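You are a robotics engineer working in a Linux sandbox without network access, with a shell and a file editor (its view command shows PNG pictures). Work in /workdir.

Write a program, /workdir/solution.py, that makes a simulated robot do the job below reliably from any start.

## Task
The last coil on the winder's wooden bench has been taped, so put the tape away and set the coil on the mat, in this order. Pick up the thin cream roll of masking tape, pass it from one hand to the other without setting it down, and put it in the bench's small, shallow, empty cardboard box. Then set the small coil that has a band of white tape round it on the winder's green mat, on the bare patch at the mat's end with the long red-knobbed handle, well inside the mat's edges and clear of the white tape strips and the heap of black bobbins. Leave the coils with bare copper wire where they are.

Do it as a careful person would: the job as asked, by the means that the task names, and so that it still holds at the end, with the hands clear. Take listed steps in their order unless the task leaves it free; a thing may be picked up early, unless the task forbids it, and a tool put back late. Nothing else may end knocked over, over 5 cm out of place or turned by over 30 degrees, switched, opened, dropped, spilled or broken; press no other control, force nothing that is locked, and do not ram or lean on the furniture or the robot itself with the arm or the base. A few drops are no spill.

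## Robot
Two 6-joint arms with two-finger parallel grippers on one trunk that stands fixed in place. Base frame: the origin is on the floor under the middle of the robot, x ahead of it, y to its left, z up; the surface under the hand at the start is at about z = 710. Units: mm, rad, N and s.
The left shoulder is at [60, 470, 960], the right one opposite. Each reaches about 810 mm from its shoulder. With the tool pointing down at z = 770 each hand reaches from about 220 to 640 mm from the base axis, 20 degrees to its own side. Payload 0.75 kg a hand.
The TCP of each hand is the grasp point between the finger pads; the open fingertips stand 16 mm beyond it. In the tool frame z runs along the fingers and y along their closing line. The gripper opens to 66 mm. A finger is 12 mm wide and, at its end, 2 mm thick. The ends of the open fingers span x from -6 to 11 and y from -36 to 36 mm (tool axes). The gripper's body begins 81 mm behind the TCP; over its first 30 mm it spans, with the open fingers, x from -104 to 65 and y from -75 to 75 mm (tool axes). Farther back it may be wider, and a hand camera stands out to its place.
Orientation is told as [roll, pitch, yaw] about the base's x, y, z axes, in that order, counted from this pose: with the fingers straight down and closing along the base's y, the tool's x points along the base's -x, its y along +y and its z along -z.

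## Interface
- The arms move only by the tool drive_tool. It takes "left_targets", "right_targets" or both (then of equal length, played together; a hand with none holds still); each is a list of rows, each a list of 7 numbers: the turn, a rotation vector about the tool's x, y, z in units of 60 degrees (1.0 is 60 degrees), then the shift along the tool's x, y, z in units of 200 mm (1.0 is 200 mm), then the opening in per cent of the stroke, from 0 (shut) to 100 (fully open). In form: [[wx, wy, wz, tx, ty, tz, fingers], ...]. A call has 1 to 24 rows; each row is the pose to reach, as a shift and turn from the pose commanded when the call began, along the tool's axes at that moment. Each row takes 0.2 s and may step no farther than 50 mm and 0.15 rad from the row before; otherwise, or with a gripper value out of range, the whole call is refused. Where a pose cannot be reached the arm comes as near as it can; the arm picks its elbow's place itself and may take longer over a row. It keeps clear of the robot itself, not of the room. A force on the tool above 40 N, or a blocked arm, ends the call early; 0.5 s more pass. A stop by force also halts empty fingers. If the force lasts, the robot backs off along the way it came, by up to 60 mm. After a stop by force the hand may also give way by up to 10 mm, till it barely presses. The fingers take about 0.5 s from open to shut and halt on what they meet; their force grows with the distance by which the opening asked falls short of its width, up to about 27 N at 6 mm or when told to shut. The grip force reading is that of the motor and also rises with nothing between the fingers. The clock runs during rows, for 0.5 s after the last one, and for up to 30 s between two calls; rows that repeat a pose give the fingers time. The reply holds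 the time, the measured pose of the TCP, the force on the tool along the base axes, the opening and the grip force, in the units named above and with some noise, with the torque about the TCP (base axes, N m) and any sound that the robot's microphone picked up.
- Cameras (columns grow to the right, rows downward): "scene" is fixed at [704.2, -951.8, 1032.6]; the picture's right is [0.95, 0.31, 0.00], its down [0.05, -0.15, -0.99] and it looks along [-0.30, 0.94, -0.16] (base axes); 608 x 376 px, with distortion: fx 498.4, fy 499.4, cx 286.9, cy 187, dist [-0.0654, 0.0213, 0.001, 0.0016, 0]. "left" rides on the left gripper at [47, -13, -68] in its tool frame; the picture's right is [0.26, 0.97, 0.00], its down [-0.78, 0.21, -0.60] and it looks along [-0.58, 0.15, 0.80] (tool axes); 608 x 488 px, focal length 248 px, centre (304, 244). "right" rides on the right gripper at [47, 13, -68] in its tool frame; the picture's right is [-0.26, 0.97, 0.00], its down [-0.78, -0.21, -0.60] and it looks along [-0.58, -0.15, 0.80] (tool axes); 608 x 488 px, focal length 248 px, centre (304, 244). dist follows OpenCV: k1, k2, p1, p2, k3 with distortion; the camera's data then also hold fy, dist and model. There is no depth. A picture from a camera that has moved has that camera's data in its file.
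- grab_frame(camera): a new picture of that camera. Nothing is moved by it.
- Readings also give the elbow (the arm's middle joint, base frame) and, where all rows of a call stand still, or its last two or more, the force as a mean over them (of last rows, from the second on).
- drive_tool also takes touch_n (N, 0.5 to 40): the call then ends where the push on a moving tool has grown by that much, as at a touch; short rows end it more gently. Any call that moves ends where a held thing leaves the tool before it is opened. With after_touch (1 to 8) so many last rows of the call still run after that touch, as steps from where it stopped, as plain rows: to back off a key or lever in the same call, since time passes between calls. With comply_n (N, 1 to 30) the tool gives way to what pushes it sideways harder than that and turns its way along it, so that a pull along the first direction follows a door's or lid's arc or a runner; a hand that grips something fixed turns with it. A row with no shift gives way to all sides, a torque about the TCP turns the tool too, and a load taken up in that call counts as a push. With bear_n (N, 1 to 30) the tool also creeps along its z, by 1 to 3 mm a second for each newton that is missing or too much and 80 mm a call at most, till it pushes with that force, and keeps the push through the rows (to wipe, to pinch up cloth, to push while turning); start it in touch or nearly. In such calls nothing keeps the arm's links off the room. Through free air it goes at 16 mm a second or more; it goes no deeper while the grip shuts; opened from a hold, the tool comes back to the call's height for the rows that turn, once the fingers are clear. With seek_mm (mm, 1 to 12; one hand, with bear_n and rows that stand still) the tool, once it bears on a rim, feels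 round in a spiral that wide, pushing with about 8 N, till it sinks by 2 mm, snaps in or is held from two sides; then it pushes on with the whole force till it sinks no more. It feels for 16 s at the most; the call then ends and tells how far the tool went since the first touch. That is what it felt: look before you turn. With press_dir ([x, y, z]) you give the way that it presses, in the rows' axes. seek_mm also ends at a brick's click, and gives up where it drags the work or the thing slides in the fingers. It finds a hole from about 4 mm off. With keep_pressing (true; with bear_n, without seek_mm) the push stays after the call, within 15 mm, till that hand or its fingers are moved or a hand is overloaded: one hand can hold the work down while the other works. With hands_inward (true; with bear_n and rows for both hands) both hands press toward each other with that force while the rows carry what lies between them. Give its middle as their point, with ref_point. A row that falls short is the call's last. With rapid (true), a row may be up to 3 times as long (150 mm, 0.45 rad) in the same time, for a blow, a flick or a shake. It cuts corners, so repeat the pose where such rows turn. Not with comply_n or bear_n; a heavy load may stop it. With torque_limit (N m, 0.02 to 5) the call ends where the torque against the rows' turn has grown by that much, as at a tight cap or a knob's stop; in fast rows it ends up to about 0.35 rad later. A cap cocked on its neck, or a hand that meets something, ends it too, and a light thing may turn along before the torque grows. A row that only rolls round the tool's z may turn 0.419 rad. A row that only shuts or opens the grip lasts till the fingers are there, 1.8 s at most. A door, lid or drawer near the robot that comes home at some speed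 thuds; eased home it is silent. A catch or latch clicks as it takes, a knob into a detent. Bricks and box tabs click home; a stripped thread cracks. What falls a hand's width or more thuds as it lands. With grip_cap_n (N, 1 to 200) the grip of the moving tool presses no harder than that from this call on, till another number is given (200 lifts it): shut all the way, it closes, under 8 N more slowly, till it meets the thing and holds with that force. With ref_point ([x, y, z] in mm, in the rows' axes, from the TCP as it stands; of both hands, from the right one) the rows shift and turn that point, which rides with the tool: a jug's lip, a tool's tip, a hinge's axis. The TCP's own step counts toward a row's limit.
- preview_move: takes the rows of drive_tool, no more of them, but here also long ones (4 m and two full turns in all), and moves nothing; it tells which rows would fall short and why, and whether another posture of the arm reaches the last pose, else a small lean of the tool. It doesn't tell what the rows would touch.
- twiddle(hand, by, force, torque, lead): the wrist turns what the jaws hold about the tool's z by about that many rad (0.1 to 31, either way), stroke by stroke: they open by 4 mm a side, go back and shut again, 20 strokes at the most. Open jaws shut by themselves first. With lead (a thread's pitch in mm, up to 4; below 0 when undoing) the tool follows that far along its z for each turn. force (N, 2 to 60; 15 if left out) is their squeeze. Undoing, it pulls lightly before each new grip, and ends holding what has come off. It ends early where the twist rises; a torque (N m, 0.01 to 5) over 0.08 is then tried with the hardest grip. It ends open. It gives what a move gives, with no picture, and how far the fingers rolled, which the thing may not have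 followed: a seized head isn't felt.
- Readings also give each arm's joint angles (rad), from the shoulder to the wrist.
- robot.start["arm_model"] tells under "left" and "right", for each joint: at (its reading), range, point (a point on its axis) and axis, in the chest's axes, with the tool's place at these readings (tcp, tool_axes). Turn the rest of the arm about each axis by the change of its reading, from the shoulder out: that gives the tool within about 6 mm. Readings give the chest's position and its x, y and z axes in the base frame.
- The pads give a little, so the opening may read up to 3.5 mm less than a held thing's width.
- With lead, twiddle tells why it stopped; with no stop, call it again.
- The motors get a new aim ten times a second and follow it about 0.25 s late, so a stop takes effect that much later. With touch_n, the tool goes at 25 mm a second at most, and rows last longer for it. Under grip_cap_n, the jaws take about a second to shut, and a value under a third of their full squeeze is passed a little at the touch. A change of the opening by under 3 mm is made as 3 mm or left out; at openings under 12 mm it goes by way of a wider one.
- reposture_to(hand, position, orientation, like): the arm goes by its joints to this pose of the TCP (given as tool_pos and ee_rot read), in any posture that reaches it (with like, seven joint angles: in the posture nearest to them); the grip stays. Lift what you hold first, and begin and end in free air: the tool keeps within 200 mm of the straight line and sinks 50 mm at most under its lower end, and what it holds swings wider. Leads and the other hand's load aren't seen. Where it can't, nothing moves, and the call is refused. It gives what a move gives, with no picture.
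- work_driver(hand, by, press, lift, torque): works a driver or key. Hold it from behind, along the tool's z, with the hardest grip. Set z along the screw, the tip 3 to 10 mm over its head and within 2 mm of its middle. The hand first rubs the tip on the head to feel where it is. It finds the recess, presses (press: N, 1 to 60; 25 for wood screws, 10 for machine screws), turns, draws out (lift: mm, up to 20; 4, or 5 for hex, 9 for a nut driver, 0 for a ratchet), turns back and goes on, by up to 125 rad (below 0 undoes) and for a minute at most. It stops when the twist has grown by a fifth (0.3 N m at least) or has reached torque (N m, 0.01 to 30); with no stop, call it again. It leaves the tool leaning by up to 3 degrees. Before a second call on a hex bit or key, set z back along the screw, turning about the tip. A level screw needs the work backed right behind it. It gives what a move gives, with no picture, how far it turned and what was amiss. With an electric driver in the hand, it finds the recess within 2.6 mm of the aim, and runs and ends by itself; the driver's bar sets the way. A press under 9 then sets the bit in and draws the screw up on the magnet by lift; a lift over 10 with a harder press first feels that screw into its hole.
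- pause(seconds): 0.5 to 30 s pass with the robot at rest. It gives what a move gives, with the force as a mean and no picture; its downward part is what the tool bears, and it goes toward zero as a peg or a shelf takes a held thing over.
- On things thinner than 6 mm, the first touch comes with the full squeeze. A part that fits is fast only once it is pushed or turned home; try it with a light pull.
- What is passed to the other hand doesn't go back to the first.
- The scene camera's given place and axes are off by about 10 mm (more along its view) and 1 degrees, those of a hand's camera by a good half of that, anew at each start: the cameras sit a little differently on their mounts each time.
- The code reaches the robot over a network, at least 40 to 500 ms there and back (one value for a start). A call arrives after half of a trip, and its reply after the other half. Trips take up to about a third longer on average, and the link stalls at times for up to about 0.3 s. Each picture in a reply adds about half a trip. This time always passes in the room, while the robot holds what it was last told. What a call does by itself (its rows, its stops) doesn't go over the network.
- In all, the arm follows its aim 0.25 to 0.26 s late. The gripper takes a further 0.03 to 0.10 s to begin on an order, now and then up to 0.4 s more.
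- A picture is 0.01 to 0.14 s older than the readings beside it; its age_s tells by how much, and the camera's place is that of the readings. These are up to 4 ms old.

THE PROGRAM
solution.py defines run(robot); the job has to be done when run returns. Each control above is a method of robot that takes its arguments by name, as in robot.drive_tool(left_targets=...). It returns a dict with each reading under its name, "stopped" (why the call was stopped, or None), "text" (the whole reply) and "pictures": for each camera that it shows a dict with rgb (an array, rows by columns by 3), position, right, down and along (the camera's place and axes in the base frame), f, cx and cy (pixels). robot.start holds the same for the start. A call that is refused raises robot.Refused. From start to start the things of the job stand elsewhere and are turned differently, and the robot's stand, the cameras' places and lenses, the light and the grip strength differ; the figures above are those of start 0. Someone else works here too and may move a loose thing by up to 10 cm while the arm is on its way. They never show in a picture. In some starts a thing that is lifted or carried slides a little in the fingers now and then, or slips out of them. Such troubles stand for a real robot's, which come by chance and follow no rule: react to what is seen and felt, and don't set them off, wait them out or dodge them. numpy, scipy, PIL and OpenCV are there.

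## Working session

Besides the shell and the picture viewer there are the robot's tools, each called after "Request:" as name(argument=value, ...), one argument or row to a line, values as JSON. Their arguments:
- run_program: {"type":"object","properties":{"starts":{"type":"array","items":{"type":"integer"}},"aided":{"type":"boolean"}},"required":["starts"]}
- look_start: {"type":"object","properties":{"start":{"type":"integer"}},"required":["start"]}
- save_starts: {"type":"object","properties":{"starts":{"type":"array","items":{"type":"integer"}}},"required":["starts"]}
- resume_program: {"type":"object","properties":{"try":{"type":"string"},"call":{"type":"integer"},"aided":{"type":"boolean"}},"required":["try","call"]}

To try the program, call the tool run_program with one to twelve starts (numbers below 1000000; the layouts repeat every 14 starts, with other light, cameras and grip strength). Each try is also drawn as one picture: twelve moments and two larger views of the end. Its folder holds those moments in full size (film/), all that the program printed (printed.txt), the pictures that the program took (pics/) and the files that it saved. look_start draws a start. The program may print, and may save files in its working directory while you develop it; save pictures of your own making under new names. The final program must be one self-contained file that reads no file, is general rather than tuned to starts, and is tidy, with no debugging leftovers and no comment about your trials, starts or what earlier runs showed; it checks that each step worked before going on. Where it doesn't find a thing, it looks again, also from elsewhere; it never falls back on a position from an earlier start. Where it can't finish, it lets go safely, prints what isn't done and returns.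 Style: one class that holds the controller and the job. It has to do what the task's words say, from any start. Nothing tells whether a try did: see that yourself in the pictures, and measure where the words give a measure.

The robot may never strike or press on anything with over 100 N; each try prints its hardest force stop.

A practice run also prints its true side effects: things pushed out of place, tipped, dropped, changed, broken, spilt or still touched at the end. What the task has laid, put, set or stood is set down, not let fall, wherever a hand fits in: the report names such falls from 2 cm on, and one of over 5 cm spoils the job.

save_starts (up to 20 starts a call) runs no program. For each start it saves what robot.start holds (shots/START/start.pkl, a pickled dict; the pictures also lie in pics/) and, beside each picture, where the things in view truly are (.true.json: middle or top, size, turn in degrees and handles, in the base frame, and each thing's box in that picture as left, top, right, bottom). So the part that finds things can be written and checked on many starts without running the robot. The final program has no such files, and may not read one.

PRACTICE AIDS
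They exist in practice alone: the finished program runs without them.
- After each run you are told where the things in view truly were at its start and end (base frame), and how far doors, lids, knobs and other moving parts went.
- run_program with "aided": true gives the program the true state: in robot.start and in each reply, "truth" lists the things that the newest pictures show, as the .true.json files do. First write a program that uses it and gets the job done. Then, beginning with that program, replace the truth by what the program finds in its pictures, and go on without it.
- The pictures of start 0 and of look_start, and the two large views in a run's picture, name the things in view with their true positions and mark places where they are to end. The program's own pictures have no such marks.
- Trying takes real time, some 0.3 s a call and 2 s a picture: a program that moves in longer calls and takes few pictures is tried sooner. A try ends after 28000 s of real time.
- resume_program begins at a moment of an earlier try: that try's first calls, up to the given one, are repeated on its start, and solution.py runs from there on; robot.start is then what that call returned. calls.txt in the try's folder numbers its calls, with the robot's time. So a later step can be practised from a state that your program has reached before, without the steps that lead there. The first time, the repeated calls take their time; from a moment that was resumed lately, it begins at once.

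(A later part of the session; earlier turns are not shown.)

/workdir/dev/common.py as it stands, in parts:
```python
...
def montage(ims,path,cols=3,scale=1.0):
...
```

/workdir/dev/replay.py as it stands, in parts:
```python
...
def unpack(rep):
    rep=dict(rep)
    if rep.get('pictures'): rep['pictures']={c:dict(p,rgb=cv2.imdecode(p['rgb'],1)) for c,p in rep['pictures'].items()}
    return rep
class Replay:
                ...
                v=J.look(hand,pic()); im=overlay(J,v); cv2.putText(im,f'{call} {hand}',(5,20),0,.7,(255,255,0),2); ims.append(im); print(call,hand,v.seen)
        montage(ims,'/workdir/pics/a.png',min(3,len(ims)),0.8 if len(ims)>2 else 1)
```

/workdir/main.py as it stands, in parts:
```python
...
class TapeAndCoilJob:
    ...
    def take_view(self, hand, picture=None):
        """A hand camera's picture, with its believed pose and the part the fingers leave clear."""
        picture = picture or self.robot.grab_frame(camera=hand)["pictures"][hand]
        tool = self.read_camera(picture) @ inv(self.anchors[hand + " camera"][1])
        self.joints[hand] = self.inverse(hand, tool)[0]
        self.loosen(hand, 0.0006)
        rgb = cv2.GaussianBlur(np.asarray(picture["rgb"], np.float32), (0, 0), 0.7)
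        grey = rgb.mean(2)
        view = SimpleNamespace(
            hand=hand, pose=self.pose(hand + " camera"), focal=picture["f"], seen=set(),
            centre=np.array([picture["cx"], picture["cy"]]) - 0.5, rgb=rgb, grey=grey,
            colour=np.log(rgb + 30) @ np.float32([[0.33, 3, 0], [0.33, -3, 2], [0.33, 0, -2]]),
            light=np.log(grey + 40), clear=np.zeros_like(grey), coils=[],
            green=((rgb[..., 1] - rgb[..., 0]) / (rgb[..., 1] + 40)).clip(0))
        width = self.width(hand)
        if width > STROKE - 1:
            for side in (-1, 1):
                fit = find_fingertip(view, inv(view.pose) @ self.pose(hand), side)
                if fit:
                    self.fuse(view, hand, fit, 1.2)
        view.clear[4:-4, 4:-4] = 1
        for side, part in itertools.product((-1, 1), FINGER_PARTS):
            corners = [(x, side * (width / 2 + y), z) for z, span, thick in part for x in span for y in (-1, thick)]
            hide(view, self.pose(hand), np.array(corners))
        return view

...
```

Request:
run_program(
  starts=[4,5,6,7,8,9,11,12,13,17],
  aided=true,
)

```text
start 4: the program ran to its end; ended at 52 s after 23 calls; force stops 0; side effects: tape roll is still touched; picture: runs/011_start4/film.png
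truly, at the start (base frame, mm): started masking tape roll middle [518.0, -40.0, 714.0], turned 99.0 degrees; empty packing box middle [318.0, -30.0, 745.0], turned 125.0 degrees; taped coil middle [392.0, -214.0, 719.0], turned 23.0 degrees; green mat top [605.0, -205.0, 800.0], turned -90.0 degrees; tape strip middle [557.0, 30.0, 800.0], turned -86.0 degrees; tape strip middle [559.0, 59.0, 800.0], turned -86.0 degrees; tape strip middle [559.0, 44.0, 800.0], turned -86.0 degrees; tape strip middle [559.0, 73.0, 800.0], turned -86.0 degrees; tape strip middle [557.0, 88.0, 800.0], turned -87.0 degrees; tape strip middle [557.0, 15.0, 800.0], turned -86.0 degrees; tape strip middle [558.0, 103.0, 800.0], turned -87.0 degrees; tape strip middle [560.0, 0.0, 800.0], turned -86.0 degrees; tape strip middle [560.0, 117.0, 800.0], turned -87.0 degrees; tape strip middle [556.0, 132.0, 800.0], turned -87.0 degrees; tape strip middle [559.0, -13.0, 800.0], turned -87.0 degrees; tape strip length middle [569.0, 31.0, 800.0], turned to -0.1 degrees (shut 0.0, open 110.0)
truly, at the end (base frame, mm): started masking tape roll middle [519.0, -40.0, 769.0], turned 98.0 degrees; empty packing box middle [318.0, -30.0, 745.0], turned 125.0 degrees; taped coil middle [392.0, -214.0, 719.0], turned 23.0 degrees; green mat top [605.0, -205.0, 800.0], turned -90.0 degrees; tape strip middle [558.0, -103.0, 800.0], turned -85.0 degrees; tape strip length middle [570.0, -102.0, 800.0], turned to -0.1 degrees (shut 0.0, open 110.0); tape strip middle [557.0, -125.0, 800.0], turned -85.0 degrees; tape strip length middle [582.0, -101.0, 800.0], turned to 0.1 degrees (shut 0.0, open 110.0); tape strip length middle [570.0, -124.0, 800.0], turned to -0.1 degrees (shut 0.0, open 110.0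); tape strip middle [560.0, -29.0, 800.0], turned -87.0 degrees; tape strip length middle [572.0, -28.0, 800.0], turned to -0.1 degrees (shut 0.0, open 110.0); tape strip length middle [582.0, -123.0, 800.0], turned to 0.1 degrees (shut 0.0, open 110.0); tape strip length middle [594.0, -100.0, 800.0], turned to -0.0 degrees (shut 0.0, open 110.0); tape strip middle [559.0, -13.0, 800.0], turned -87.0 degrees; tape strip length middle [584.0, -27.0, 800.0], turned to 0.1 degrees (shut 0.0, open 110.0); tape strip length middle [593.0, -122.0, 800.0], turned to 0.0 degrees (shut 0.0, open 110.0)
truly, parts that move: tape strip length turns from 0 (shut) to 110 (open) degrees: -0.1 at the start, -0.1 to -0.1 on the way, -0.1 at the end; tape strip length turns from 0 (shut) to 110 (open) degrees: -0.1 at the start, -0.1 to -0.1 on the way, -0.1 at the end; turret clamp lever turns from 0 (shut) to 55 (open) degrees: -0 at the start, -0 to -0 on the way, -0 at the end; tape strip length turns from 0 (shut) to 110 (open) degrees: -0.1 at the start, -0.1 to -0.1 on the way, -0.1 at the end; tape strip length turns from 0 (shut) to 110 (open) degrees: 0.1 at the start, 0.1 to 0.1 on the way, 0.1 at the end; tape strip length turns from 0 (shut) to 110 (open) degrees: -0.1 at the start, -0.1 to -0.1 on the way, -0.1 at the end; tape strip length turns from 0 (shut) to 110 (open) degrees: -0.1 at the start, -0.1 to -0.1 on the way, -0.1 at the end; tape strip length turns from 0 (shut) to 110 (open) degrees: 0.1 at the start, 0.1 to 0.1 on the way, 0.1 at the end
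Trouble: there is no free way to the next pose
Trouble: there is no free way to the next pose
Trouble: there is no free way to the next pose
Trouble: there is no free way to the next pose
Not done: the tape is not put away and the coil is not on the mat (there is no free way to the next pose).
Traceback (most recent call last):
  File "solution.py", line 1212, in run
    J.run()
    ~~~~~^^
  File "solution.py", line 1115, in run
    self.park(hand)
    ~~~~~~~~~^^^^^^
  File "solution.py", line 784, in park
    self.travel(hand, rest)
    ~~~~~~~~~~~^^^^^^^^^^^^
  File "solution.py", line 779, in travel
    self.follow(hand, self.best(paths, merits, "the next pose"), 30)
                      ~~~~~~~~~^^^^^^^^^^^^^^^^^^^^^^^^^^^^^^^^
  File "solution.py", line 679, in best
    raise RuntimeError(f"there is no free way to {what}")
RuntimeError: there is no free way to the next pose

start 5: the program ran to its end; ended at 207 s after 73 calls; force stops 0; side effects: none; picture: runs/011_start5/film.png
truly, at the start (base frame, mm): started masking tape roll middle [356.0, -92.0, 714.0], turned 15.0 degrees; empty packing box middle [381.0, 162.0, 745.0], turned 52.0 degrees; taped coil middle [328.0, -194.0, 719.0], turned 169.0 degrees; green mat top [605.0, -205.0, 800.0], turned -90.0 degrees; tape strip middle [557.0, 88.0, 800.0], turned -87.0 degrees; tape strip middle [559.0, 73.0, 800.0], turned -86.0 degrees; tape strip middle [559.0, 59.0, 800.0], turned -86.0 degrees; tape strip middle [559.0, 44.0, 800.0], turned -86.0 degrees; tape strip middle [558.0, 103.0, 800.0], turned -87.0 degrees; tape strip middle [557.0, 30.0, 800.0], turned -86.0 degrees; tape strip middle [556.0, 132.0, 800.0], turned -87.0 degrees; tape strip middle [560.0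, 117.0, 800.0], turned -87.0 degrees; tape strip middle [557.0, 15.0, 800.0], turned -86.0 degrees; tape strip length middle [569.0, 89.0, 800.0], turned to -0.1 degrees (shut 0.0, open 110.0); tape strip length middle [571.0, 74.0, 800.0], turned to -0.1 degrees (shut 0.0, open 110.0); tape strip length middle [571.0, 59.0, 800.0], turned to -0.1 degrees (shut 0.0, open 110.0)
truly, at the end (base frame, mm): started masking tape roll middle [390.0, 169.0, 718.0], turned 11.0 degrees; empty packing box middle [381.0, 162.0, 745.0], turned 52.0 degrees; taped coil middle [601.0, -211.0, 809.0], turned -123.0 degrees; green mat top [605.0, -205.0, 800.0], turned -90.0 degrees; tape strip middle [559.0, 249.0, 800.0], turned -86.0 degrees; wound coil middle [648.0, 274.0, 937.0], turned -90.0 degrees; tape strip length middle [569.0, 264.0, 800.0], turned to -0.1 degrees (shut 0.0, open 110.0); tape strip length middle [571.0, 250.0, 800.0], turned to -0.1 degrees (shut 0.0, open 110.0); tape strip length middle [581.0, 265.0, 800.0], turned to 0.1 degrees (shut 0.0, open 110.0); loosely wound reject coil middle [260.0, -320.0, 719.0], turned -90.0 degrees; tape strip middle [559.0, 191.0, 800.0], turned -86.0 degrees; tape strip length middle [593.0, 266.0, 800.0], turned to 0.0 degrees (shut 0.0, open 110.0); wound coil middle [648.0, -226.0, 937.0], turned -90.0 degrees; tape strip middle [559.0, 176.0, 800.0], turned -86.0 degrees; tape strip length middle [572.0, 192.0, 800.0], turned to -0.1 degrees (shut 0.0, open 110.0); tape strip length middle [605.0, 266.0, 800.0], turned to -0.0 degrees (shut 0.0, open 110.0)
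truly, parts that move: tape strip length turns from 0 (shut) to 110 (open) degrees: -0.1 at the start, -0.1 to -0.1 on the way, -0.1 at the end; tape strip length turns from 0 (shut) to 110 (open) degrees: -0.1 at the start, -0.1 to -0.1 on the way, -0.1 at the end; tape strip length turns from 0 (shut) to 110 (open) degrees: -0.1 at the start, -0.1 to -0.1 on the way, -0.1 at the end; turret clamp lever turns from 0 (shut) to 55 (open) degrees: -0 at the start, -0 to -0 on the way, -0 at the end; tape strip length turns from 0 (shut) to 110 (open) degrees: -0.1 at the start, -0.1 to -0.1 on the way, -0.1 at the end; tape strip length turns from 0 (shut) to 110 (open) degrees: -0.1 at the start, -0.1 to -0.1 on the way, -0.1 at the end; tape strip length turns from 0 (shut) to 110 (open) degrees: -0.1 at the start, -0.1 to -0.1 on the way, -0.1 at the end; tape strip length turns from 0 (shut) to 110 (open) degrees: -0.1 at the start, -0.1 to -0.1 on the way, -0.1 at the end
Done: the tape is in the box and the taped coil is on the mat.

start 6: the program ran to its end; ended at 312 s after 117 calls; force stops 0; side effects: none; picture: runs/011_start6/film.png
truly, at the start (base frame, mm): started masking tape roll middle [431.0, -216.0, 714.0], turned 70.0 degrees; empty packing box middle [334.0, 77.0, 745.0], turned -91.0 degrees; taped coil middle [481.0, -319.0, 719.0], turned -166.0 degrees; green mat top [605.0, -305.0, 800.0], turned -90.0 degrees; tape strip middle [557.0, -12.0, 800.0], turned -87.0 degrees; tape strip middle [558.0, 3.0, 800.0], turned -87.0 degrees; tape strip middle [559.0, -27.0, 800.0], turned -86.0 degrees; tape strip middle [556.0, 32.0, 800.0], turned -87.0 degrees; tape strip middle [559.0, -41.0, 800.0], turned -86.0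 degrees; tape strip middle [560.0, 17.0, 800.0], turned -87.0 degrees; tape strip middle [559.0, -56.0, 800.0], turned -86.0 degrees; tape strip middle [557.0, -70.0, 800.0], turned -86.0 degrees; tape strip middle [558.0, 47.0, 800.0], turned -87.0 degrees; tape strip length middle [569.0, -11.0, 800.0], turned to -0.1 degrees (shut 0.0, open 110.0); tape strip middle [557.0, 62.0, 800.0], turned -87.0 degrees; tape strip length middle [570.0, 4.0, 800.0], turned to -0.1 degrees (shut 0.0, open 110.0)
truly, at the end (base frame, mm): empty packing box middle [334.0, 76.0, 745.0], turned -91.0 degrees; taped coil middle [602.0, -308.0, 809.0], turned -120.0 degrees; green mat top [605.0, -305.0, 800.0], turned -90.0 degrees; wound coil middle [648.0, -326.0, 937.0], turned -90.0 degrees; brown scrap box middle [553.0, 356.0, 780.0], turned -86.0 degrees; tape strip middle [557.0, -225.0, 800.0], turned -85.0 degrees; tape strip length middle [570.0, -224.0, 800.0], turned to -0.1 degrees (shut 0.0, open 110.0); tape strip middle [558.0, -203.0, 800.0], turned -85.0 degrees; wound coil middle [648.0, -226.0, 937.0], turned -90.0 degrees; loosely wound reject coil middle [394.0, -420.0, 719.0], turned -90.0 degrees; tape strip length middle [570.0, -202.0, 800.0], turned to -0.1 degrees (shut 0.0, open 110.0); tape strip length middle [582.0, -223.0, 800.0], turned to 0.1 degrees (shut 0.0, open 110.0); turret clamp lever middle [672.0, 270.0, 914.0], turned to -0.0 degrees (shut 0.0, open 55.0); tape strip length middle [582.0, -201.0, 800.0], turned to 0.1 degrees (shut 0.0, open 110.0); tape strip length middle [593.0, -222.0, 800.0], turned to 0.0 degrees (shut 0.0, open 110.0); wound coil middle [648.0, 174.0, 937.0], turned -90.0 degrees
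truly, parts that move: tape strip length turns from 0 (shut) to 110 (open) degrees: -0.1 at the start, -0.1 to -0.1 on the way, -0.1 at the end; tape strip length turns from 0 (shut) to 110 (open) degrees: -0.1 at the start, -0.1 to -0.1 on the way, -0.1 at the end; turret clamp lever turns from 0 (shut) to 55 (open) degrees: -0 at the start, -0 to -0 on the way, -0 at the end; emergency stop knob slides from 0 (shut) to 7 (open) mm: 0 at the start, 0 to 0 on the way, 0 at the end; yellow reset button slides from 0 (shut) to 4 (open) mm: -0 at the start, -0 to -0 on the way, -0 at the end; tape strip length turns from 0 (shut) to 110 (open) degrees: -0.1 at the start, -0.1 to -0.1 on the way, -0.1 at the end; tape strip length turns from 0 (shut) to 110 (open) degrees: -0.1 at the start, -0.1 to -0.1 on the way, -0.1 at the end; tape strip length turns from 0 (shut) to 110 (open) degrees: 0 at the start, 0 to 0 on the way, 0 at the end
Trouble: the coil is not seen standing on the bare patch
Trouble: the taped coil was not found
Trouble: there is no free way to the coil
Trouble: there is no free way to the coil
Not done: the coil is not on the mat (there is no free way to the coil).

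start 7: the program ran to its end; ended at 224 s after 77 calls; force stops 0; side effects: none; picture: runs/011_start7/film.png
truly, at the start (base frame, mm): started masking tape roll middle [503.0, -91.0, 714.0], turned -75.0 degrees; empty packing box middle [295.0, -11.0, 745.0], turned 156.0 degrees; taped coil middle [477.0, -187.0, 719.0], turned 167.0 degrees; green mat top [605.0, -205.0, 800.0], turned -90.0 degrees; wound coil middle [648.0, -226.0, 937.0], turned -90.0 degrees; loosely wound reject coil middle [372.0, -320.0, 719.0], turned -90.0 degrees; wound coil middle [648.0, -126.0, 937.0], turned -90.0 degrees; tape strip middle [557.0, 30.0, 800.0], turned -86.0 degrees; tape strip middle [559.0, 44.0, 800.0], turned -86.0 degrees; tape strip middle [557.0, 15.0, 800.0], turned -86.0 degrees; tape strip middle [560.0, 0.0, 800.0], turned -86.0 degrees; tape strip length middle [569.0, 31.0, 800.0], turned to -0.1 degrees (shut 0.0, open 110.0); tape strip length middle [571.0, 45.0, 800.0], turned to -0.1 degrees (shut 0.0, open 110.0); tape strip length middle [571.0, 59.0, 800.0], turned to -0.1 degrees (shut 0.0, open 110.0); wound coil middle [648.0, 74.0, 937.0], turned -90.0 degrees; wound coil middle [648.0, -26.0, 937.0], turned -90.0 degrees
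truly, at the end (base frame, mm): started masking tape roll middle [303.0, -11.0, 718.0], turned -154.0 degrees; empty packing box middle [295.0, -11.0, 745.0], turned 156.0 degrees; taped coil middle [605.0, -213.0, 809.0], turned 151.0 degrees; green mat top [605.0, -205.0, 800.0], turned -90.0 degrees; loosely wound reject coil middle [372.0, -320.0, 719.0], turned -90.0 degrees; wound coil middle [648.0, 274.0, 937.0], turned -90.0 degrees; wound coil middle [648.0, -226.0, 937.0], turned -90.0 degrees; wound coil middle [648.0, 174.0, 937.0], turned -90.0 degrees; brown scrap box middle [553.0, 456.0, 780.0], turned -86.0 degrees; wound coil middle [648.0, -126.0, 937.0], turned -90.0 degrees; wound coil middle [648.0, 74.0, 937.0], turned -90.0 degrees; emergency stop knob middle [660.0, 554.0, 946.0], slid to 0.0 (shut 0.0, open 7.0); empty bobbin middle [697.0, -230.0, 812.0], turned 4.0 degrees; empty bobbin middle [700.0, -205.0, 809.0], turned 90.0 degrees; empty bobbin middle [694.0, -178.0, 812.0], turned -91.0 degrees; tape strip middle [560.0, -29.0, 800.0], turned -87.0 degrees
truly, parts that move: tape strip length turns from 0 (shut) to 110 (open) degrees: -0.1 at the start, -0.1 to -0.1 on the way, -0.1 at the end; tape strip length turns from 0 (shut) to 110 (open) degrees: -0.1 at the start, -0.1 to -0.1 on the way, -0.1 at the end; tape strip length turns from 0 (shut) to 110 (open) degrees: -0.1 at the start, -0.1 to -0.1 on the way, -0.1 at the end; turret clamp lever turns from 0 (shut) to 55 (open) degrees: -0 at the start, -0 to -0 on the way, -0 at the end; emergency stop knob slides from 0 (shut) to 7 (open) mm: 0 at the start, 0 to 0 on the way, 0 at the end; tape strip length turns from 0 (shut) to 110 (open) degrees: -0.1 at the start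, -0.1 to 0 on the way, -0.1 at the end; tape strip length turns from 0 (shut) to 110 (open) degrees: -0.1 at the start, -0.1 to -0.1 on the way, -0.1 at the end; tape strip length turns from 0 (shut) to 110 (open) degrees: 0.1 at the start, 0.1 to 0.1 on the way, 0.1 at the end
Done: the tape is in the box and the taped coil is on the mat.

start 8: the program ran to its end; ended at 254 s after 93 calls; force stops 0; side effects: none; picture: runs/011_start8/film.png
truly, at the start (base frame, mm): started masking tape roll middle [382.0, -224.0, 714.0], turned -155.0 degrees; empty packing box middle [371.0, 90.0, 745.0], turned 161.0 degrees; taped coil middle [478.0, -316.0, 719.0], turned -5.0 degrees; green mat top [605.0, -305.0, 800.0], turned -90.0 degrees; loosely wound reject coil middle [328.0, -420.0, 719.0], turned -90.0 degrees; wound coil middle [648.0, -326.0, 937.0], turned -90.0 degrees; wound coil middle [648.0, -226.0, 937.0], turned -90.0 degrees; wound coil middle [648.0, 74.0, 937.0], turned -90.0 degrees; wound coil middle [648.0, -26.0, 937.0], turned -90.0 degrees; tape strip middle [557.0, -70.0, 800.0], turned -86.0 degrees; tape strip middle [557.0, -85.0, 800.0], turned -86.0 degrees; tape strip middle [560.0, -100.0, 800.0], turned -86.0 degrees; wound coil middle [648.0, 174.0, 937.0], turned -90.0 degrees; wound coil middle [648.0, -126.0, 937.0], turned -90.0 degrees; tape strip length middle [572.0, -128.0, 800.0], turned to -0.1 degrees (shut 0.0, open 110.0); tape strip length middle [584.0, -112.0, 800.0], turned to 0.1 degrees (shut 0.0, open 110.0)
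truly, at the end (base frame, mm): started masking tape roll middle [382.0, 86.0, 718.0], turned -82.0 degrees; empty packing box middle [371.0, 90.0, 745.0], turned 161.0 degrees; taped coil middle [596.0, -308.0, 809.0], turned -31.0 degrees; green mat top [605.0, -305.0, 800.0], turned -90.0 degrees; wound coil middle [648.0, -326.0, 937.0], turned -90.0 degrees; tape strip middle [557.0, -225.0, 800.0], turned -85.0 degrees; wound coil middle [648.0, -226.0, 937.0], turned -90.0 degrees; brown scrap box middle [553.0, 356.0, 780.0], turned -86.0 degrees; tape strip length middle [570.0, -224.0, 800.0], turned to -0.1 degrees (shut 0.0, open 110.0); tape strip middle [558.0, -203.0, 800.0], turned -85.0 degrees; tape strip length middle [582.0, -223.0, 800.0], turned to 0.1 degrees (shut 0.0, open 110.0); tape strip length middle [570.0, -202.0, 800.0], turned to -0.1 degrees (shut 0.0, open 110.0); loosely wound reject coil middle [328.0, -420.0, 719.0], turned -90.0 degrees; tape strip length middle [582.0, -201.0, 800.0], turned to 0.1 degrees (shut 0.0, open 110.0); tape strip length middle [593.0, -222.0, 800.0], turned to 0.0 degrees (shut 0.0, open 110.0); tape strip length middle [594.0, -200.0, 800.0], turned to -0.0 degrees (shut 0.0, open 110.0)
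truly, parts that move: tape strip length turns from 0 (shut) to 110 (open) degrees: -0.1 at the start, -0.1 to -0.1 on the way, -0.1 at the end; tape strip length turns from 0 (shut) to 110 (open) degrees: 0.1 at the start, 0.1 to 0.1 on the way, 0.1 at the end; turret clamp lever turns from 0 (shut) to 55 (open) degrees: -0 at the start, -0 to -0 on the way, -0 at the end; emergency stop knob slides from 0 (shut) to 7 (open) mm: 0 at the start, 0 to 0 on the way, 0 at the end; green start button slides from 0 (shut) to 4 (open) mm: -0 at the start, -0 to -0 on the way, -0 at the end; tape strip length turns from 0 (shut) to 110 (open) degrees: -0.1 at the start, -0.1 to 0 on the way, 0 at the end; tape strip length turns from 0 (shut) to 110 (open) degrees: -0.1 at the start, -0.1 to -0.1 on the way, -0.1 at the end; tape strip length turns from 0 (shut) to 110 (open) degrees: 0.1 at the start, 0.1 to 0.1 on the way, 0.1 at the end
Trouble: the coil is not seen standing on the bare patch
Trouble: there is no free way to the coil
Trouble: there is no free way to the coil
Trouble: there is no free way to the coil
Not done: the coil is not on the mat (there is no free way to the coil).

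start 9: the program ran to its end; ended at 219 s after 84 calls; force stops 0; side effects: none; picture: runs/011_start9/film.png
truly, at the start (base frame, mm): started masking tape roll middle [481.0, -97.0, 714.0], turned 1.0 degrees; empty packing box middle [285.0, -75.0, 745.0], turned 113.0 degrees; taped coil middle [248.0, -242.0, 719.0], turned 50.0 degrees; green mat top [605.0, -255.0, 800.0], turned -90.0 degrees; tape strip middle [557.0, -20.0, 800.0], turned -86.0 degrees; tape strip middle [559.0, -6.0, 800.0], turned -86.0 degrees; tape strip middle [557.0, -35.0, 800.0], turned -86.0 degrees; tape strip middle [559.0, 9.0, 800.0], turned -86.0 degrees; tape strip middle [559.0, 23.0, 800.0], turned -86.0 degrees; tape strip middle [557.0, 39.0, 800.0], turned -87.0 degrees; tape strip middle [560.0, -49.0, 800.0], turned -86.0 degrees; wound coil middle [648.0, -276.0, 937.0], turned -90.0 degrees; tape strip middle [559.0, -63.0, 800.0], turned -87.0 degrees; tape strip middle [558.0, 54.0, 800.0], turned -87.0 degrees; tape strip length middle [569.0, -19.0, 800.0], turned to -0.1 degrees (shut 0.0, open 110.0); tape strip middle [560.0, -78.0, 800.0], turned -87.0 degrees
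truly, at the end (base frame, mm): started masking tape roll middle [292.0, -81.0, 718.0], turned 155.0 degrees; empty packing box middle [285.0, -75.0, 745.0], turned 114.0 degrees; taped coil middle [601.0, -261.0, 809.0], turned -123.0 degrees; green mat top [605.0, -255.0, 800.0], turned -90.0 degrees; wound coil middle [648.0, -276.0, 937.0], turned -90.0 degrees; brown scrap box middle [553.0, 406.0, 780.0], turned -86.0 degrees; wound coil middle [648.0, 224.0, 937.0], turned -90.0 degrees; turret clamp lever middle [672.0, 320.0, 914.0], turned to -0.0 degrees (shut 0.0, open 55.0); wound coil middle [648.0, -176.0, 937.0], turned -90.0 degrees; loosely wound reject coil middle [216.0, -370.0, 719.0], turned -90.0 degrees; tape strip length middle [594.0, -172.0, 800.0], turned to 0.0 degrees (shut 0.0, open 110.0); tape strip length middle [582.0, -151.0, 800.0], turned to 0.1 degrees (shut 0.0, open 110.0); tape strip middle [559.0, 126.0, 800.0], turned -86.0 degrees; tape strip length middle [605.0, -171.0, 800.0], turned to -0.1 degrees (shut 0.0, open 110.0); tape strip length middle [594.0, -150.0, 800.0], turned to -0.0 degrees (shut 0.0, open 110.0); tape strip middle [557.0, 112.0, 800.0], turned -87.0 degrees
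truly, parts that move: tape strip length turns from 0 (shut) to 110 (open) degrees: -0.1 at the start, -0.1 to 0.1 on the way, 0.1 at the end; turret clamp lever turns from 0 (shut) to 55 (open) degrees: -0 at the start, -0 to -0 on the way, -0 at the end; tape strip length turns from 0 (shut) to 110 (open) degrees: -0.1 at the start, -0.1 to -0.1 on the way, -0.1 at the end; tape strip length turns from 0 (shut) to 110 (open) degrees: 0.1 at the start, 0.1 to 0.1 on the way, 0.1 at the end; tape strip length turns from 0 (shut) to 110 (open) degrees: -0.1 at the start, -0.1 to -0.1 on the way, -0.1 at the end; tape strip length turns from 0 (shut) to 110 (open) degrees: 0.1 at the start, 0.1 to 0.1 on the way, 0.1 at the end; tape strip length turns from 0 (shut) to 110 (open) degrees: 0 at the start, 0 to 0 on the way, 0 at the end; tape strip length turns from 0 (shut) to 110 (open) degrees: -0.1 at the start, -0.1 to -0.1 on the way, -0.1 at the end
Done: the tape is in the box and the taped coil is on the mat.

start 11: the program ran to its end; ended at 210 s after 77 calls; force stops 0; side effects: none; picture: runs/011_start11/film.png
truly, at the start (base frame, mm): started masking tape roll middle [412.0, -226.0, 714.0], turned -159.0 degrees; empty packing box middle [283.0, -32.0, 745.0], turned -108.0 degrees; taped coil middle [318.0, -228.0, 719.0], turned -157.0 degrees; green mat top [605.0, -255.0, 800.0], turned -90.0 degrees; wound coil middle [648.0, -276.0, 937.0], turned -90.0 degrees; tape strip middle [557.0, -20.0, 800.0], turned -86.0 degrees; tape strip middle [557.0, -35.0, 800.0], turned -86.0 degrees; tape strip middle [559.0, -6.0, 800.0], turned -86.0 degrees; tape strip middle [559.0, 9.0, 800.0], turned -86.0 degrees; tape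 strip middle [560.0, -49.0, 800.0], turned -86.0 degrees; tape strip middle [559.0, 23.0, 800.0], turned -86.0 degrees; tape strip middle [559.0, -63.0, 800.0], turned -87.0 degrees; tape strip middle [557.0, 39.0, 800.0], turned -87.0 degrees; tape strip middle [560.0, -78.0, 800.0], turned -87.0 degrees; tape strip length middle [569.0, -19.0, 800.0], turned to -0.1 degrees (shut 0.0, open 110.0); tape strip length middle [570.0, -34.0, 800.0], turned to -0.1 degrees (shut 0.0, open 110.0)
truly, at the end (base frame, mm): started masking tape roll middle [281.0, -42.0, 718.0], turned 158.0 degrees; empty packing box middle [283.0, -32.0, 745.0], turned -108.0 degrees; taped coil middle [599.0, -262.0, 809.0], turned 59.0 degrees; green mat top [605.0, -255.0, 800.0], turned -90.0 degrees; wound coil middle [648.0, -276.0, 937.0], turned -90.0 degrees; wound coil middle [648.0, 224.0, 937.0], turned -90.0 degrees; brown scrap box middle [553.0, 406.0, 780.0], turned -86.0 degrees; tape strip middle [557.0, -175.0, 800.0], turned -85.0 degrees; loosely wound reject coil middle [227.0, -370.0, 719.0], turned -90.0 degrees; turret clamp lever middle [672.0, 320.0, 914.0], turned to -0.0 degrees (shut 0.0, open 55.0); wound coil middle [648.0, -176.0, 937.0], turned -90.0 degrees; tape strip middle [558.0, -153.0, 800.0], turned -85.0 degrees; tape strip length middle [571.0, 127.0, 800.0], turned to -0.1 degrees (shut 0.0, open 110.0); tape strip middle [557.0, 112.0, 800.0], turned -87.0 degrees; wound coil middle [648.0, 124.0, 937.0], turned -90.0 degrees; red stop button middle [691.0, 421.0, 933.0], slid to -0.0 (shut 0.0, open 4.0)
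truly, parts that move: tape strip length turns from 0 (shut) to 110 (open) degrees: -0.1 at the start, -0.1 to -0.1 on the way, -0.1 at the end; tape strip length turns from 0 (shut) to 110 (open) degrees: -0.1 at the start, -0.1 to -0.1 on the way, -0.1 at the end; turret clamp lever turns from 0 (shut) to 55 (open) degrees: -0 at the start, -0 to -0 on the way, -0 at the end; tape strip length turns from 0 (shut) to 110 (open) degrees: -0.1 at the start, -0.1 to -0.1 on the way, -0.1 at the end; tape strip length turns from 0 (shut) to 110 (open) degrees: 0 at the start, 0 to 0 on the way, 0 at the end; tape strip length turns from 0 (shut) to 110 (open) degrees: -0.1 at the start, -0.1 to -0.1 on the way, -0.1 at the end; tape strip length turns from 0 (shut) to 110 (open) degrees: 0.1 at the start, 0.1 to 0.1 on the way, 0.1 at the end; tape strip length turns from 0 (shut) to 110 (open) degrees: -0.1 at the start, -0.1 to -0.1 on the way, -0.1 at the end
Done: the tape is in the box and the taped coil is on the mat.

start 12: the program ran to its end; ended at 217 s after 76 calls; force stops 0; side effects: none; picture: runs/011_start12/film.png
truly, at the start (base frame, mm): started masking tape roll middle [406.0, -151.0, 714.0], turned 44.0 degrees; empty packing box middle [310.0, 126.0, 745.0], turned -151.0 degrees; taped coil middle [360.0, -252.0, 719.0], turned 73.0 degrees; green mat top [605.0, -255.0, 800.0], turned -90.0 degrees; tape strip middle [556.0, 82.0, 800.0], turned -87.0 degrees; tape strip middle [558.0, 54.0, 800.0], turned -87.0 degrees; tape strip middle [558.0, 98.0, 800.0], turned -87.0 degrees; tape strip middle [557.0, 39.0, 800.0], turned -87.0 degrees; tape strip middle [560.0, 68.0, 800.0], turned -87.0 degrees; tape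 strip middle [557.0, 112.0, 800.0], turned -87.0 degrees; tape strip middle [559.0, 23.0, 800.0], turned -86.0 degrees; tape strip middle [559.0, 126.0, 800.0], turned -86.0 degrees; tape strip middle [559.0, 9.0, 800.0], turned -86.0 degrees; tape strip length middle [568.0, 82.0, 800.0], turned to -0.1 degrees (shut 0.0, open 110.0); tape strip middle [559.0, 141.0, 800.0], turned -86.0 degrees; tape strip length middle [570.0, 54.0, 800.0], turned to -0.1 degrees (shut 0.0, open 110.0)
truly, at the end (base frame, mm): started masking tape roll middle [315.0, 131.0, 718.0], turned 139.0 degrees; empty packing box middle [310.0, 126.0, 745.0], turned -151.0 degrees; taped coil middle [601.0, -259.0, 809.0], turned 148.0 degrees; green mat top [605.0, -255.0, 800.0], turned -90.0 degrees; wound coil middle [648.0, -276.0, 937.0], turned -90.0 degrees; wound coil middle [648.0, 224.0, 937.0], turned -90.0 degrees; tape strip middle [559.0, 199.0, 800.0], turned -86.0 degrees; tape strip length middle [569.0, 214.0, 800.0], turned to -0.1 degrees (shut 0.0, open 110.0); brown scrap box middle [553.0, 406.0, 780.0], turned -86.0 degrees; loosely wound reject coil middle [260.0, -370.0, 719.0], turned -90.0 degrees; tape strip middle [560.0, 185.0, 800.0], turned -86.0 degrees; tape strip length middle [571.0, 200.0, 800.0], turned to -0.1 degrees (shut 0.0, open 110.0); tape strip length middle [581.0, 215.0, 800.0], turned to 0.1 degrees (shut 0.0, open 110.0); tape strip middle [559.0, 170.0, 800.0], turned -86.0 degrees; tape strip length middle [572.0, 185.0, 800.0], turned to -0.1 degrees (shut 0.0, open 110.0); tape strip length middle [583.0, 200.0, 800.0], turned to 0.1 degrees (shut 0.0, open 110.0)
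truly, parts that move: tape strip length turns from 0 (shut) to 110 (open) degrees: -0.1 at the start, -0.1 to -0.1 on the way, -0.1 at the end; tape strip length turns from 0 (shut) to 110 (open) degrees: -0.1 at the start, -0.1 to -0.1 on the way, -0.1 at the end; tape strip length turns from 0 (shut) to 110 (open) degrees: -0.1 at the start, -0.1 to -0.1 on the way, -0.1 at the end; turret clamp lever turns from 0 (shut) to 55 (open) degrees: -0 at the start, -0 to -0 on the way, -0 at the end; tape strip length turns from 0 (shut) to 110 (open) degrees: -0.1 at the start, -0.1 to -0.1 on the way, -0.1 at the end; tape strip length turns from 0 (shut) to 110 (open) degrees: -0.1 at the start, -0.1 to -0.1 on the way, -0.1 at the end; tape strip length turns from 0 (shut) to 110 (open) degrees: -0.1 at the start, -0.1 to -0.1 on the way, -0.1 at the end; tape strip length turns from 0 (shut) to 110 (open) degrees: -0.1 at the start, -0.1 to -0.1 on the way, -0.1 at the end
Done: the tape is in the box and the taped coil is on the mat.

start 13: the program ran to its end; ended at 405 s after 157 calls; force stops 3, the hardest at 40 N; side effects: none; picture: runs/011_start13/film.png
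truly, at the start (base frame, mm): started masking tape roll middle [467.0, 40.0, 714.0], turned 122.0 degrees; empty packing box middle [296.0, -41.0, 745.0], turned -96.0 degrees; taped coil middle [275.0, -212.0, 719.0], turned -65.0 degrees; green mat top [605.0, -205.0, 800.0], turned -90.0 degrees; tape strip middle [557.0, 88.0, 800.0], turned -87.0 degrees; tape strip middle [559.0, 59.0, 800.0], turned -86.0 degrees; tape strip middle [559.0, 73.0, 800.0], turned -86.0 degrees; tape strip middle [559.0, 44.0, 800.0], turned -86.0 degrees; tape strip middle [557.0, 30.0, 800.0], turned -86.0 degrees; tape strip middle [558.0, 103.0, 800.0], turned -87.0 degrees; tape strip middle [557.0, 15.0, 800.0], turned -86.0 degrees; tape strip middle [556.0, 132.0, 800.0], turned -87.0 degrees; tape strip length middle [569.0, 89.0, 800.0], turned to -0.1 degrees (shut 0.0, open 110.0); tape strip length middle [571.0, 59.0, 800.0], turned to -0.1 degrees (shut 0.0, open 110.0); tape strip middle [560.0, 0.0, 800.0], turned -86.0 degrees; tape strip length middle [571.0, 74.0, 800.0], turned to -0.1 degrees (shut 0.0, open 110.0)
truly, at the end (base frame, mm): started masking tape roll middle [300.0, -32.0, 718.0], turned 104.0 degrees; empty packing box middle [296.0, -41.0, 745.0], turned -96.0 degrees; taped coil middle [602.0, -212.0, 809.0], turned 153.0 degrees; green mat top [605.0, -205.0, 800.0], turned -90.0 degrees; tape strip middle [557.0, 263.0, 800.0], turned -86.0 degrees; tape strip middle [559.0, 249.0, 800.0], turned -86.0 degrees; wound coil middle [648.0, 274.0, 937.0], turned -90.0 degrees; tape strip length middle [569.0, 264.0, 800.0], turned to -0.1 degrees (shut 0.0, open 110.0); tape strip middle [560.0, 234.0, 800.0], turned -86.0 degrees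; tape strip length middle [571.0, 250.0, 800.0], turned to -0.1 degrees (shut 0.0, open 110.0); tape strip middle [559.0, 220.0, 800.0], turned -86.0 degrees; tape strip length middle [581.0, 265.0, 800.0], turned to 0.1 degrees (shut 0.0, open 110.0); tape strip length middle [572.0, 235.0, 800.0], turned to -0.1 degrees (shut 0.0, open 110.0); tape strip middle [558.0, 206.0, 800.0], turned -86.0 degrees; tape strip length middle [571.0, 221.0, 800.0], turned to -0.1 degrees (shut 0.0, open 110.0); tape strip length middle [583.0, 250.0, 800.0], turned to 0.1 degrees (shut 0.0, open 110.0)
truly, parts that move: tape strip length turns from 0 (shut) to 110 (open) degrees: -0.1 at the start, -0.1 to -0.1 on the way, -0.1 at the end; tape strip length turns from 0 (shut) to 110 (open) degrees: -0.1 at the start, -0.1 to -0.1 on the way, -0.1 at the end; tape strip length turns from 0 (shut) to 110 (open) degrees: -0.1 at the start, -0.1 to -0.1 on the way, -0.1 at the end; tape strip length turns from 0 (shut) to 110 (open) degrees: -0.1 at the start, -0.1 to -0.1 on the way, -0.1 at the end; tape strip length turns from 0 (shut) to 110 (open) degrees: -0.1 at the start, -0.1 to -0.1 on the way, -0.1 at the end; tape strip length turns from 0 (shut) to 110 (open) degrees: -0.1 at the start, -0.1 to -0.1 on the way, -0.1 at the end; tape strip length turns from 0 (shut) to 110 (open) degrees: 0.1 at the start, 0.1 to 0.1 on the way, 0.1 at the end; tape strip length turns from 0 (shut) to 110 (open) degrees: 0 at the start, 0 to 0 on the way, 0 at the end
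Trouble: the coil is not seen standing on the bare patch
Trouble: the left hand was stopped: stopped in row 22 (left hand): the force on the tool passed its limit at 40 N (the readings are from after the stop); the commanded pose is now the measured one
Trouble: the left hand was stopped: stopped in row 22 (left hand): the force on the tool passed its limit at 40 N (the readings are from after the stop); the commanded pose is now the measured one
Trouble: the left hand was stopped: stopped in row 22 (left hand): the force on the tool passed its limit at 40 N (the readings are from after the stop); the commanded pose is now the measured one
Not done: the coil is not on the mat (the left hand was stopped: stopped in row 22 (left hand): the force on the tool passed its limit at 40 N (the readings are from after the stop); the commanded pose is now the measured one).

start 17: the program ran to its end; ended at 212 s after 79 calls; force stops 0; side effects: none; picture: runs/011_start17/film.png
truly, at the start (base frame, mm): started masking tape roll middle [503.0, -29.0, 714.0], turned -144.0 degrees; empty packing box middle [307.0, 104.0, 745.0], turned 82.0 degrees; taped coil middle [325.0, -191.0, 719.0], turned -131.0 degrees; green mat top [605.0, -205.0, 800.0], turned -90.0 degrees; tape strip middle [556.0, 132.0, 800.0], turned -87.0 degrees; tape strip middle [558.0, 103.0, 800.0], turned -87.0 degrees; tape strip middle [557.0, 88.0, 800.0], turned -87.0 degrees; tape strip middle [560.0, 117.0, 800.0], turned -87.0 degrees; tape strip middle [558.0, 147.0, 800.0], turned -87.0 degrees; tape strip middle [559.0, 73.0, 800.0], turned -86.0 degrees; tape strip middle [557.0, 162.0, 800.0], turned -87.0 degrees; tape strip middle [559.0, 59.0, 800.0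], turned -86.0 degrees; tape strip length middle [568.0, 132.0, 800.0], turned to -0.1 degrees (shut 0.0, open 110.0); tape strip length middle [570.0, 104.0, 800.0], turned to -0.1 degrees (shut 0.0, open 110.0); tape strip length middle [569.0, 89.0, 800.0], turned to -0.1 degrees (shut 0.0, open 110.0); tape strip middle [559.0, 44.0, 800.0], turned -86.0 degrees
truly, at the end (base frame, mm): started masking tape roll middle [311.0, 113.0, 718.0], turned 41.0 degrees; empty packing box middle [307.0, 104.0, 745.0], turned 82.0 degrees; taped coil middle [600.0, -208.0, 809.0], turned -32.0 degrees; green mat top [605.0, -205.0, 800.0], turned -90.0 degrees; tape strip middle [557.0, 263.0, 800.0], turned -86.0 degrees; tape strip middle [559.0, 249.0, 800.0], turned -86.0 degrees; wound coil middle [648.0, 274.0, 937.0], turned -90.0 degrees; wound coil middle [648.0, -226.0, 937.0], turned -90.0 degrees; tape strip middle [560.0, 234.0, 800.0], turned -86.0 degrees; tape strip middle [559.0, 220.0, 800.0], turned -86.0 degrees; tape strip middle [558.0, 206.0, 800.0], turned -86.0 degrees; tape strip length middle [571.0, 221.0, 800.0], turned to -0.1 degrees (shut 0.0, open 110.0); tape strip middle [559.0, 191.0, 800.0], turned -86.0 degrees; tape strip length middle [570.0, 207.0, 800.0], turned to -0.1 degrees (shut 0.0, open 110.0); tape strip middle [559.0, 176.0, 800.0], turned -86.0 degrees; tape strip length middle [572.0, 192.0, 800.0], turned to -0.1 degrees (shut 0.0, open 110.0)
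truly, parts that move: tape strip length turns from 0 (shut) to 110 (open) degrees: -0.1 at the start, -0.1 to -0.1 on the way, -0.1 at the end; tape strip length turns from 0 (shut) to 110 (open) degrees: -0.1 at the start, -0.1 to -0.1 on the way, -0.1 at the end; tape strip length turns from 0 (shut) to 110 (open) degrees: -0.1 at the start, -0.1 to -0.1 on the way, -0.1 at the end; tape strip length turns from 0 (shut) to 110 (open) degrees: -0.1 at the start, -0.1 to -0.1 on the way, -0.1 at the end; tape strip length turns from 0 (shut) to 110 (open) degrees: -0.1 at the start, -0.1 to -0.1 on the way, -0.1 at the end; tape strip length turns from 0 (shut) to 110 (open) degrees: -0.1 at the start, -0.1 to -0.1 on the way, -0.1 at the end; tape strip length turns from 0 (shut) to 110 (open) degrees: 0.1 at the start, 0.1 to 0.1 on the way, 0.1 at the end; tape strip length turns from 0 (shut) to 110 (open) degrees: -0.1 at the start, -0.1 to -0.1 on the way, -0.1 at the end
Done: the tape is in the box and the taped coil is on the mat.
```

```bash
cd /workdir; S='s/ roll\[.*z7/ z7/'; tail -22 runs/011_start4/trace.txt | head -1; grep -A12 PICK_ROLL runs/011_start4/trace.txt | sed "$S" | cut -c1-130; grep -B8 -A2 -m1 'was stopped' runs/011_start13/trace.txt | sed "$S" | cut -c1-170
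cat > dev/pics.py <<'EOF'
import sys; sys.path[:0]=['dev','.']
from replay import *
ims=[]
for a in sys.argv[1:]:
    run,calls=a.split(':'); R=Replay(run)
    for c in map(int,calls.split(',')):
        while R.log[c-1][0]!='grab_frame': c+=1
        im=list(unpack(R.log[c-1][2])['pictures'].values())[0]['rgb']; cv2.putText(im,f'{run}:{c}',(5,480),0,.7,(255,255,0),2); ims.append(im)
montage(ims,'pics/a.png',min(3,len(ims)),.75)
EOF
for s in 6 8 13; do grep -B1 -m1 Trouble runs/011_start$s/trace.txt | head -1 | cut -c1-40; done; python dev/pics.py 011_start6:73 011_start8:73 011_start13:78
```

```text
[23 t=51] RECOVER
[12 t=30] PICK_ROLL right
[13 t=36]   move right [523.8 -83.8 797.3] miss [-3.4 -0.8 -4.2] F [-8.3, -6.2, -4.4] w 66.0  
[14 t=36]   look right ['roll'] z712.5 
[15 t=38]   grip right 36 -> 36.0 0.1 F [7.0, 6.7, -2.6]
[16 t=41]   move right [528.5 -84.7 764.9] miss [ 1.4 -1.1 -0.8] F [-3.5, -3.6, -3.5] w 36.0  
[17 t=41]   look right ['roll'] z712.5 
[18 t=44]   move right [526.3 -82.1 746.3] miss [-0.6  1.6 -0.4] F [4.4, 6.1, -3.9] w 36.0  
[19 t=44]   look right ['roll'] z712.2 
[20 t=46]   move right [528.5 -84.9 730.9] miss [ 1.7 -1.   0.5] F [12.5, 10.7, -4.1] w 36.0 T 
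[21 t=48]   grip right 0 -> 6.6 21.9 F [10.1, 9.6, 0.0]
[22 t=51]   move right [527.9 -82.9 784.2] miss [-0.1  1.5  3.5] F [-0.4, 0.7, -0.8] w 6.6  
[23 t=51]   look right ['roll'] z712.2 held [ 2.1 37.4  8.2] n [-22.4  -0.9]
[23 t=51] PASS_ROLL right left
[97 t=252]   look left [] z710.9 
[98 t=257]   move left [398.3 130.2 969.4] miss [-1.7  0.2 -0.6] F [-15.8, 14.1, -8.1] w 65.8  
[99 t=257]   look left ['box', 'mat', 'roll'] z710.5  c[444.4 369.9]0.30/None/0
[99 t=257] INSPECT
[101 t=266]   move left [354.1 330.9 818.3] miss [ 2.1 -0.7 -0.8] F [-1.7, 0.4, -2.0] w 65.8  
[102 t=266]   look left [] z710.5 
[104 t=274]   move left [471.1 229.6 958.9] miss [ 1.1 -0.4 -1.1] F [12.4, -6.2, 2.3] w 65.8  
[105 t=274]   look left ['mat'] z710.4 
Trouble: the left hand was stopped: stopped in row 22 (left hand): the force on the tool passed its limit at 40 N (the readings are from after the stop); the commanded po
[107 t=281] RECOVER
[107 t=281] PICK_COIL right
[78 t=205]   grip right 66.0 -> 65.8 0.0
[75 t=202]   grip right 66.0 -> 65.9 0.1
[75 t=198]   grip right 66.0 -> 66.0 0.1
```

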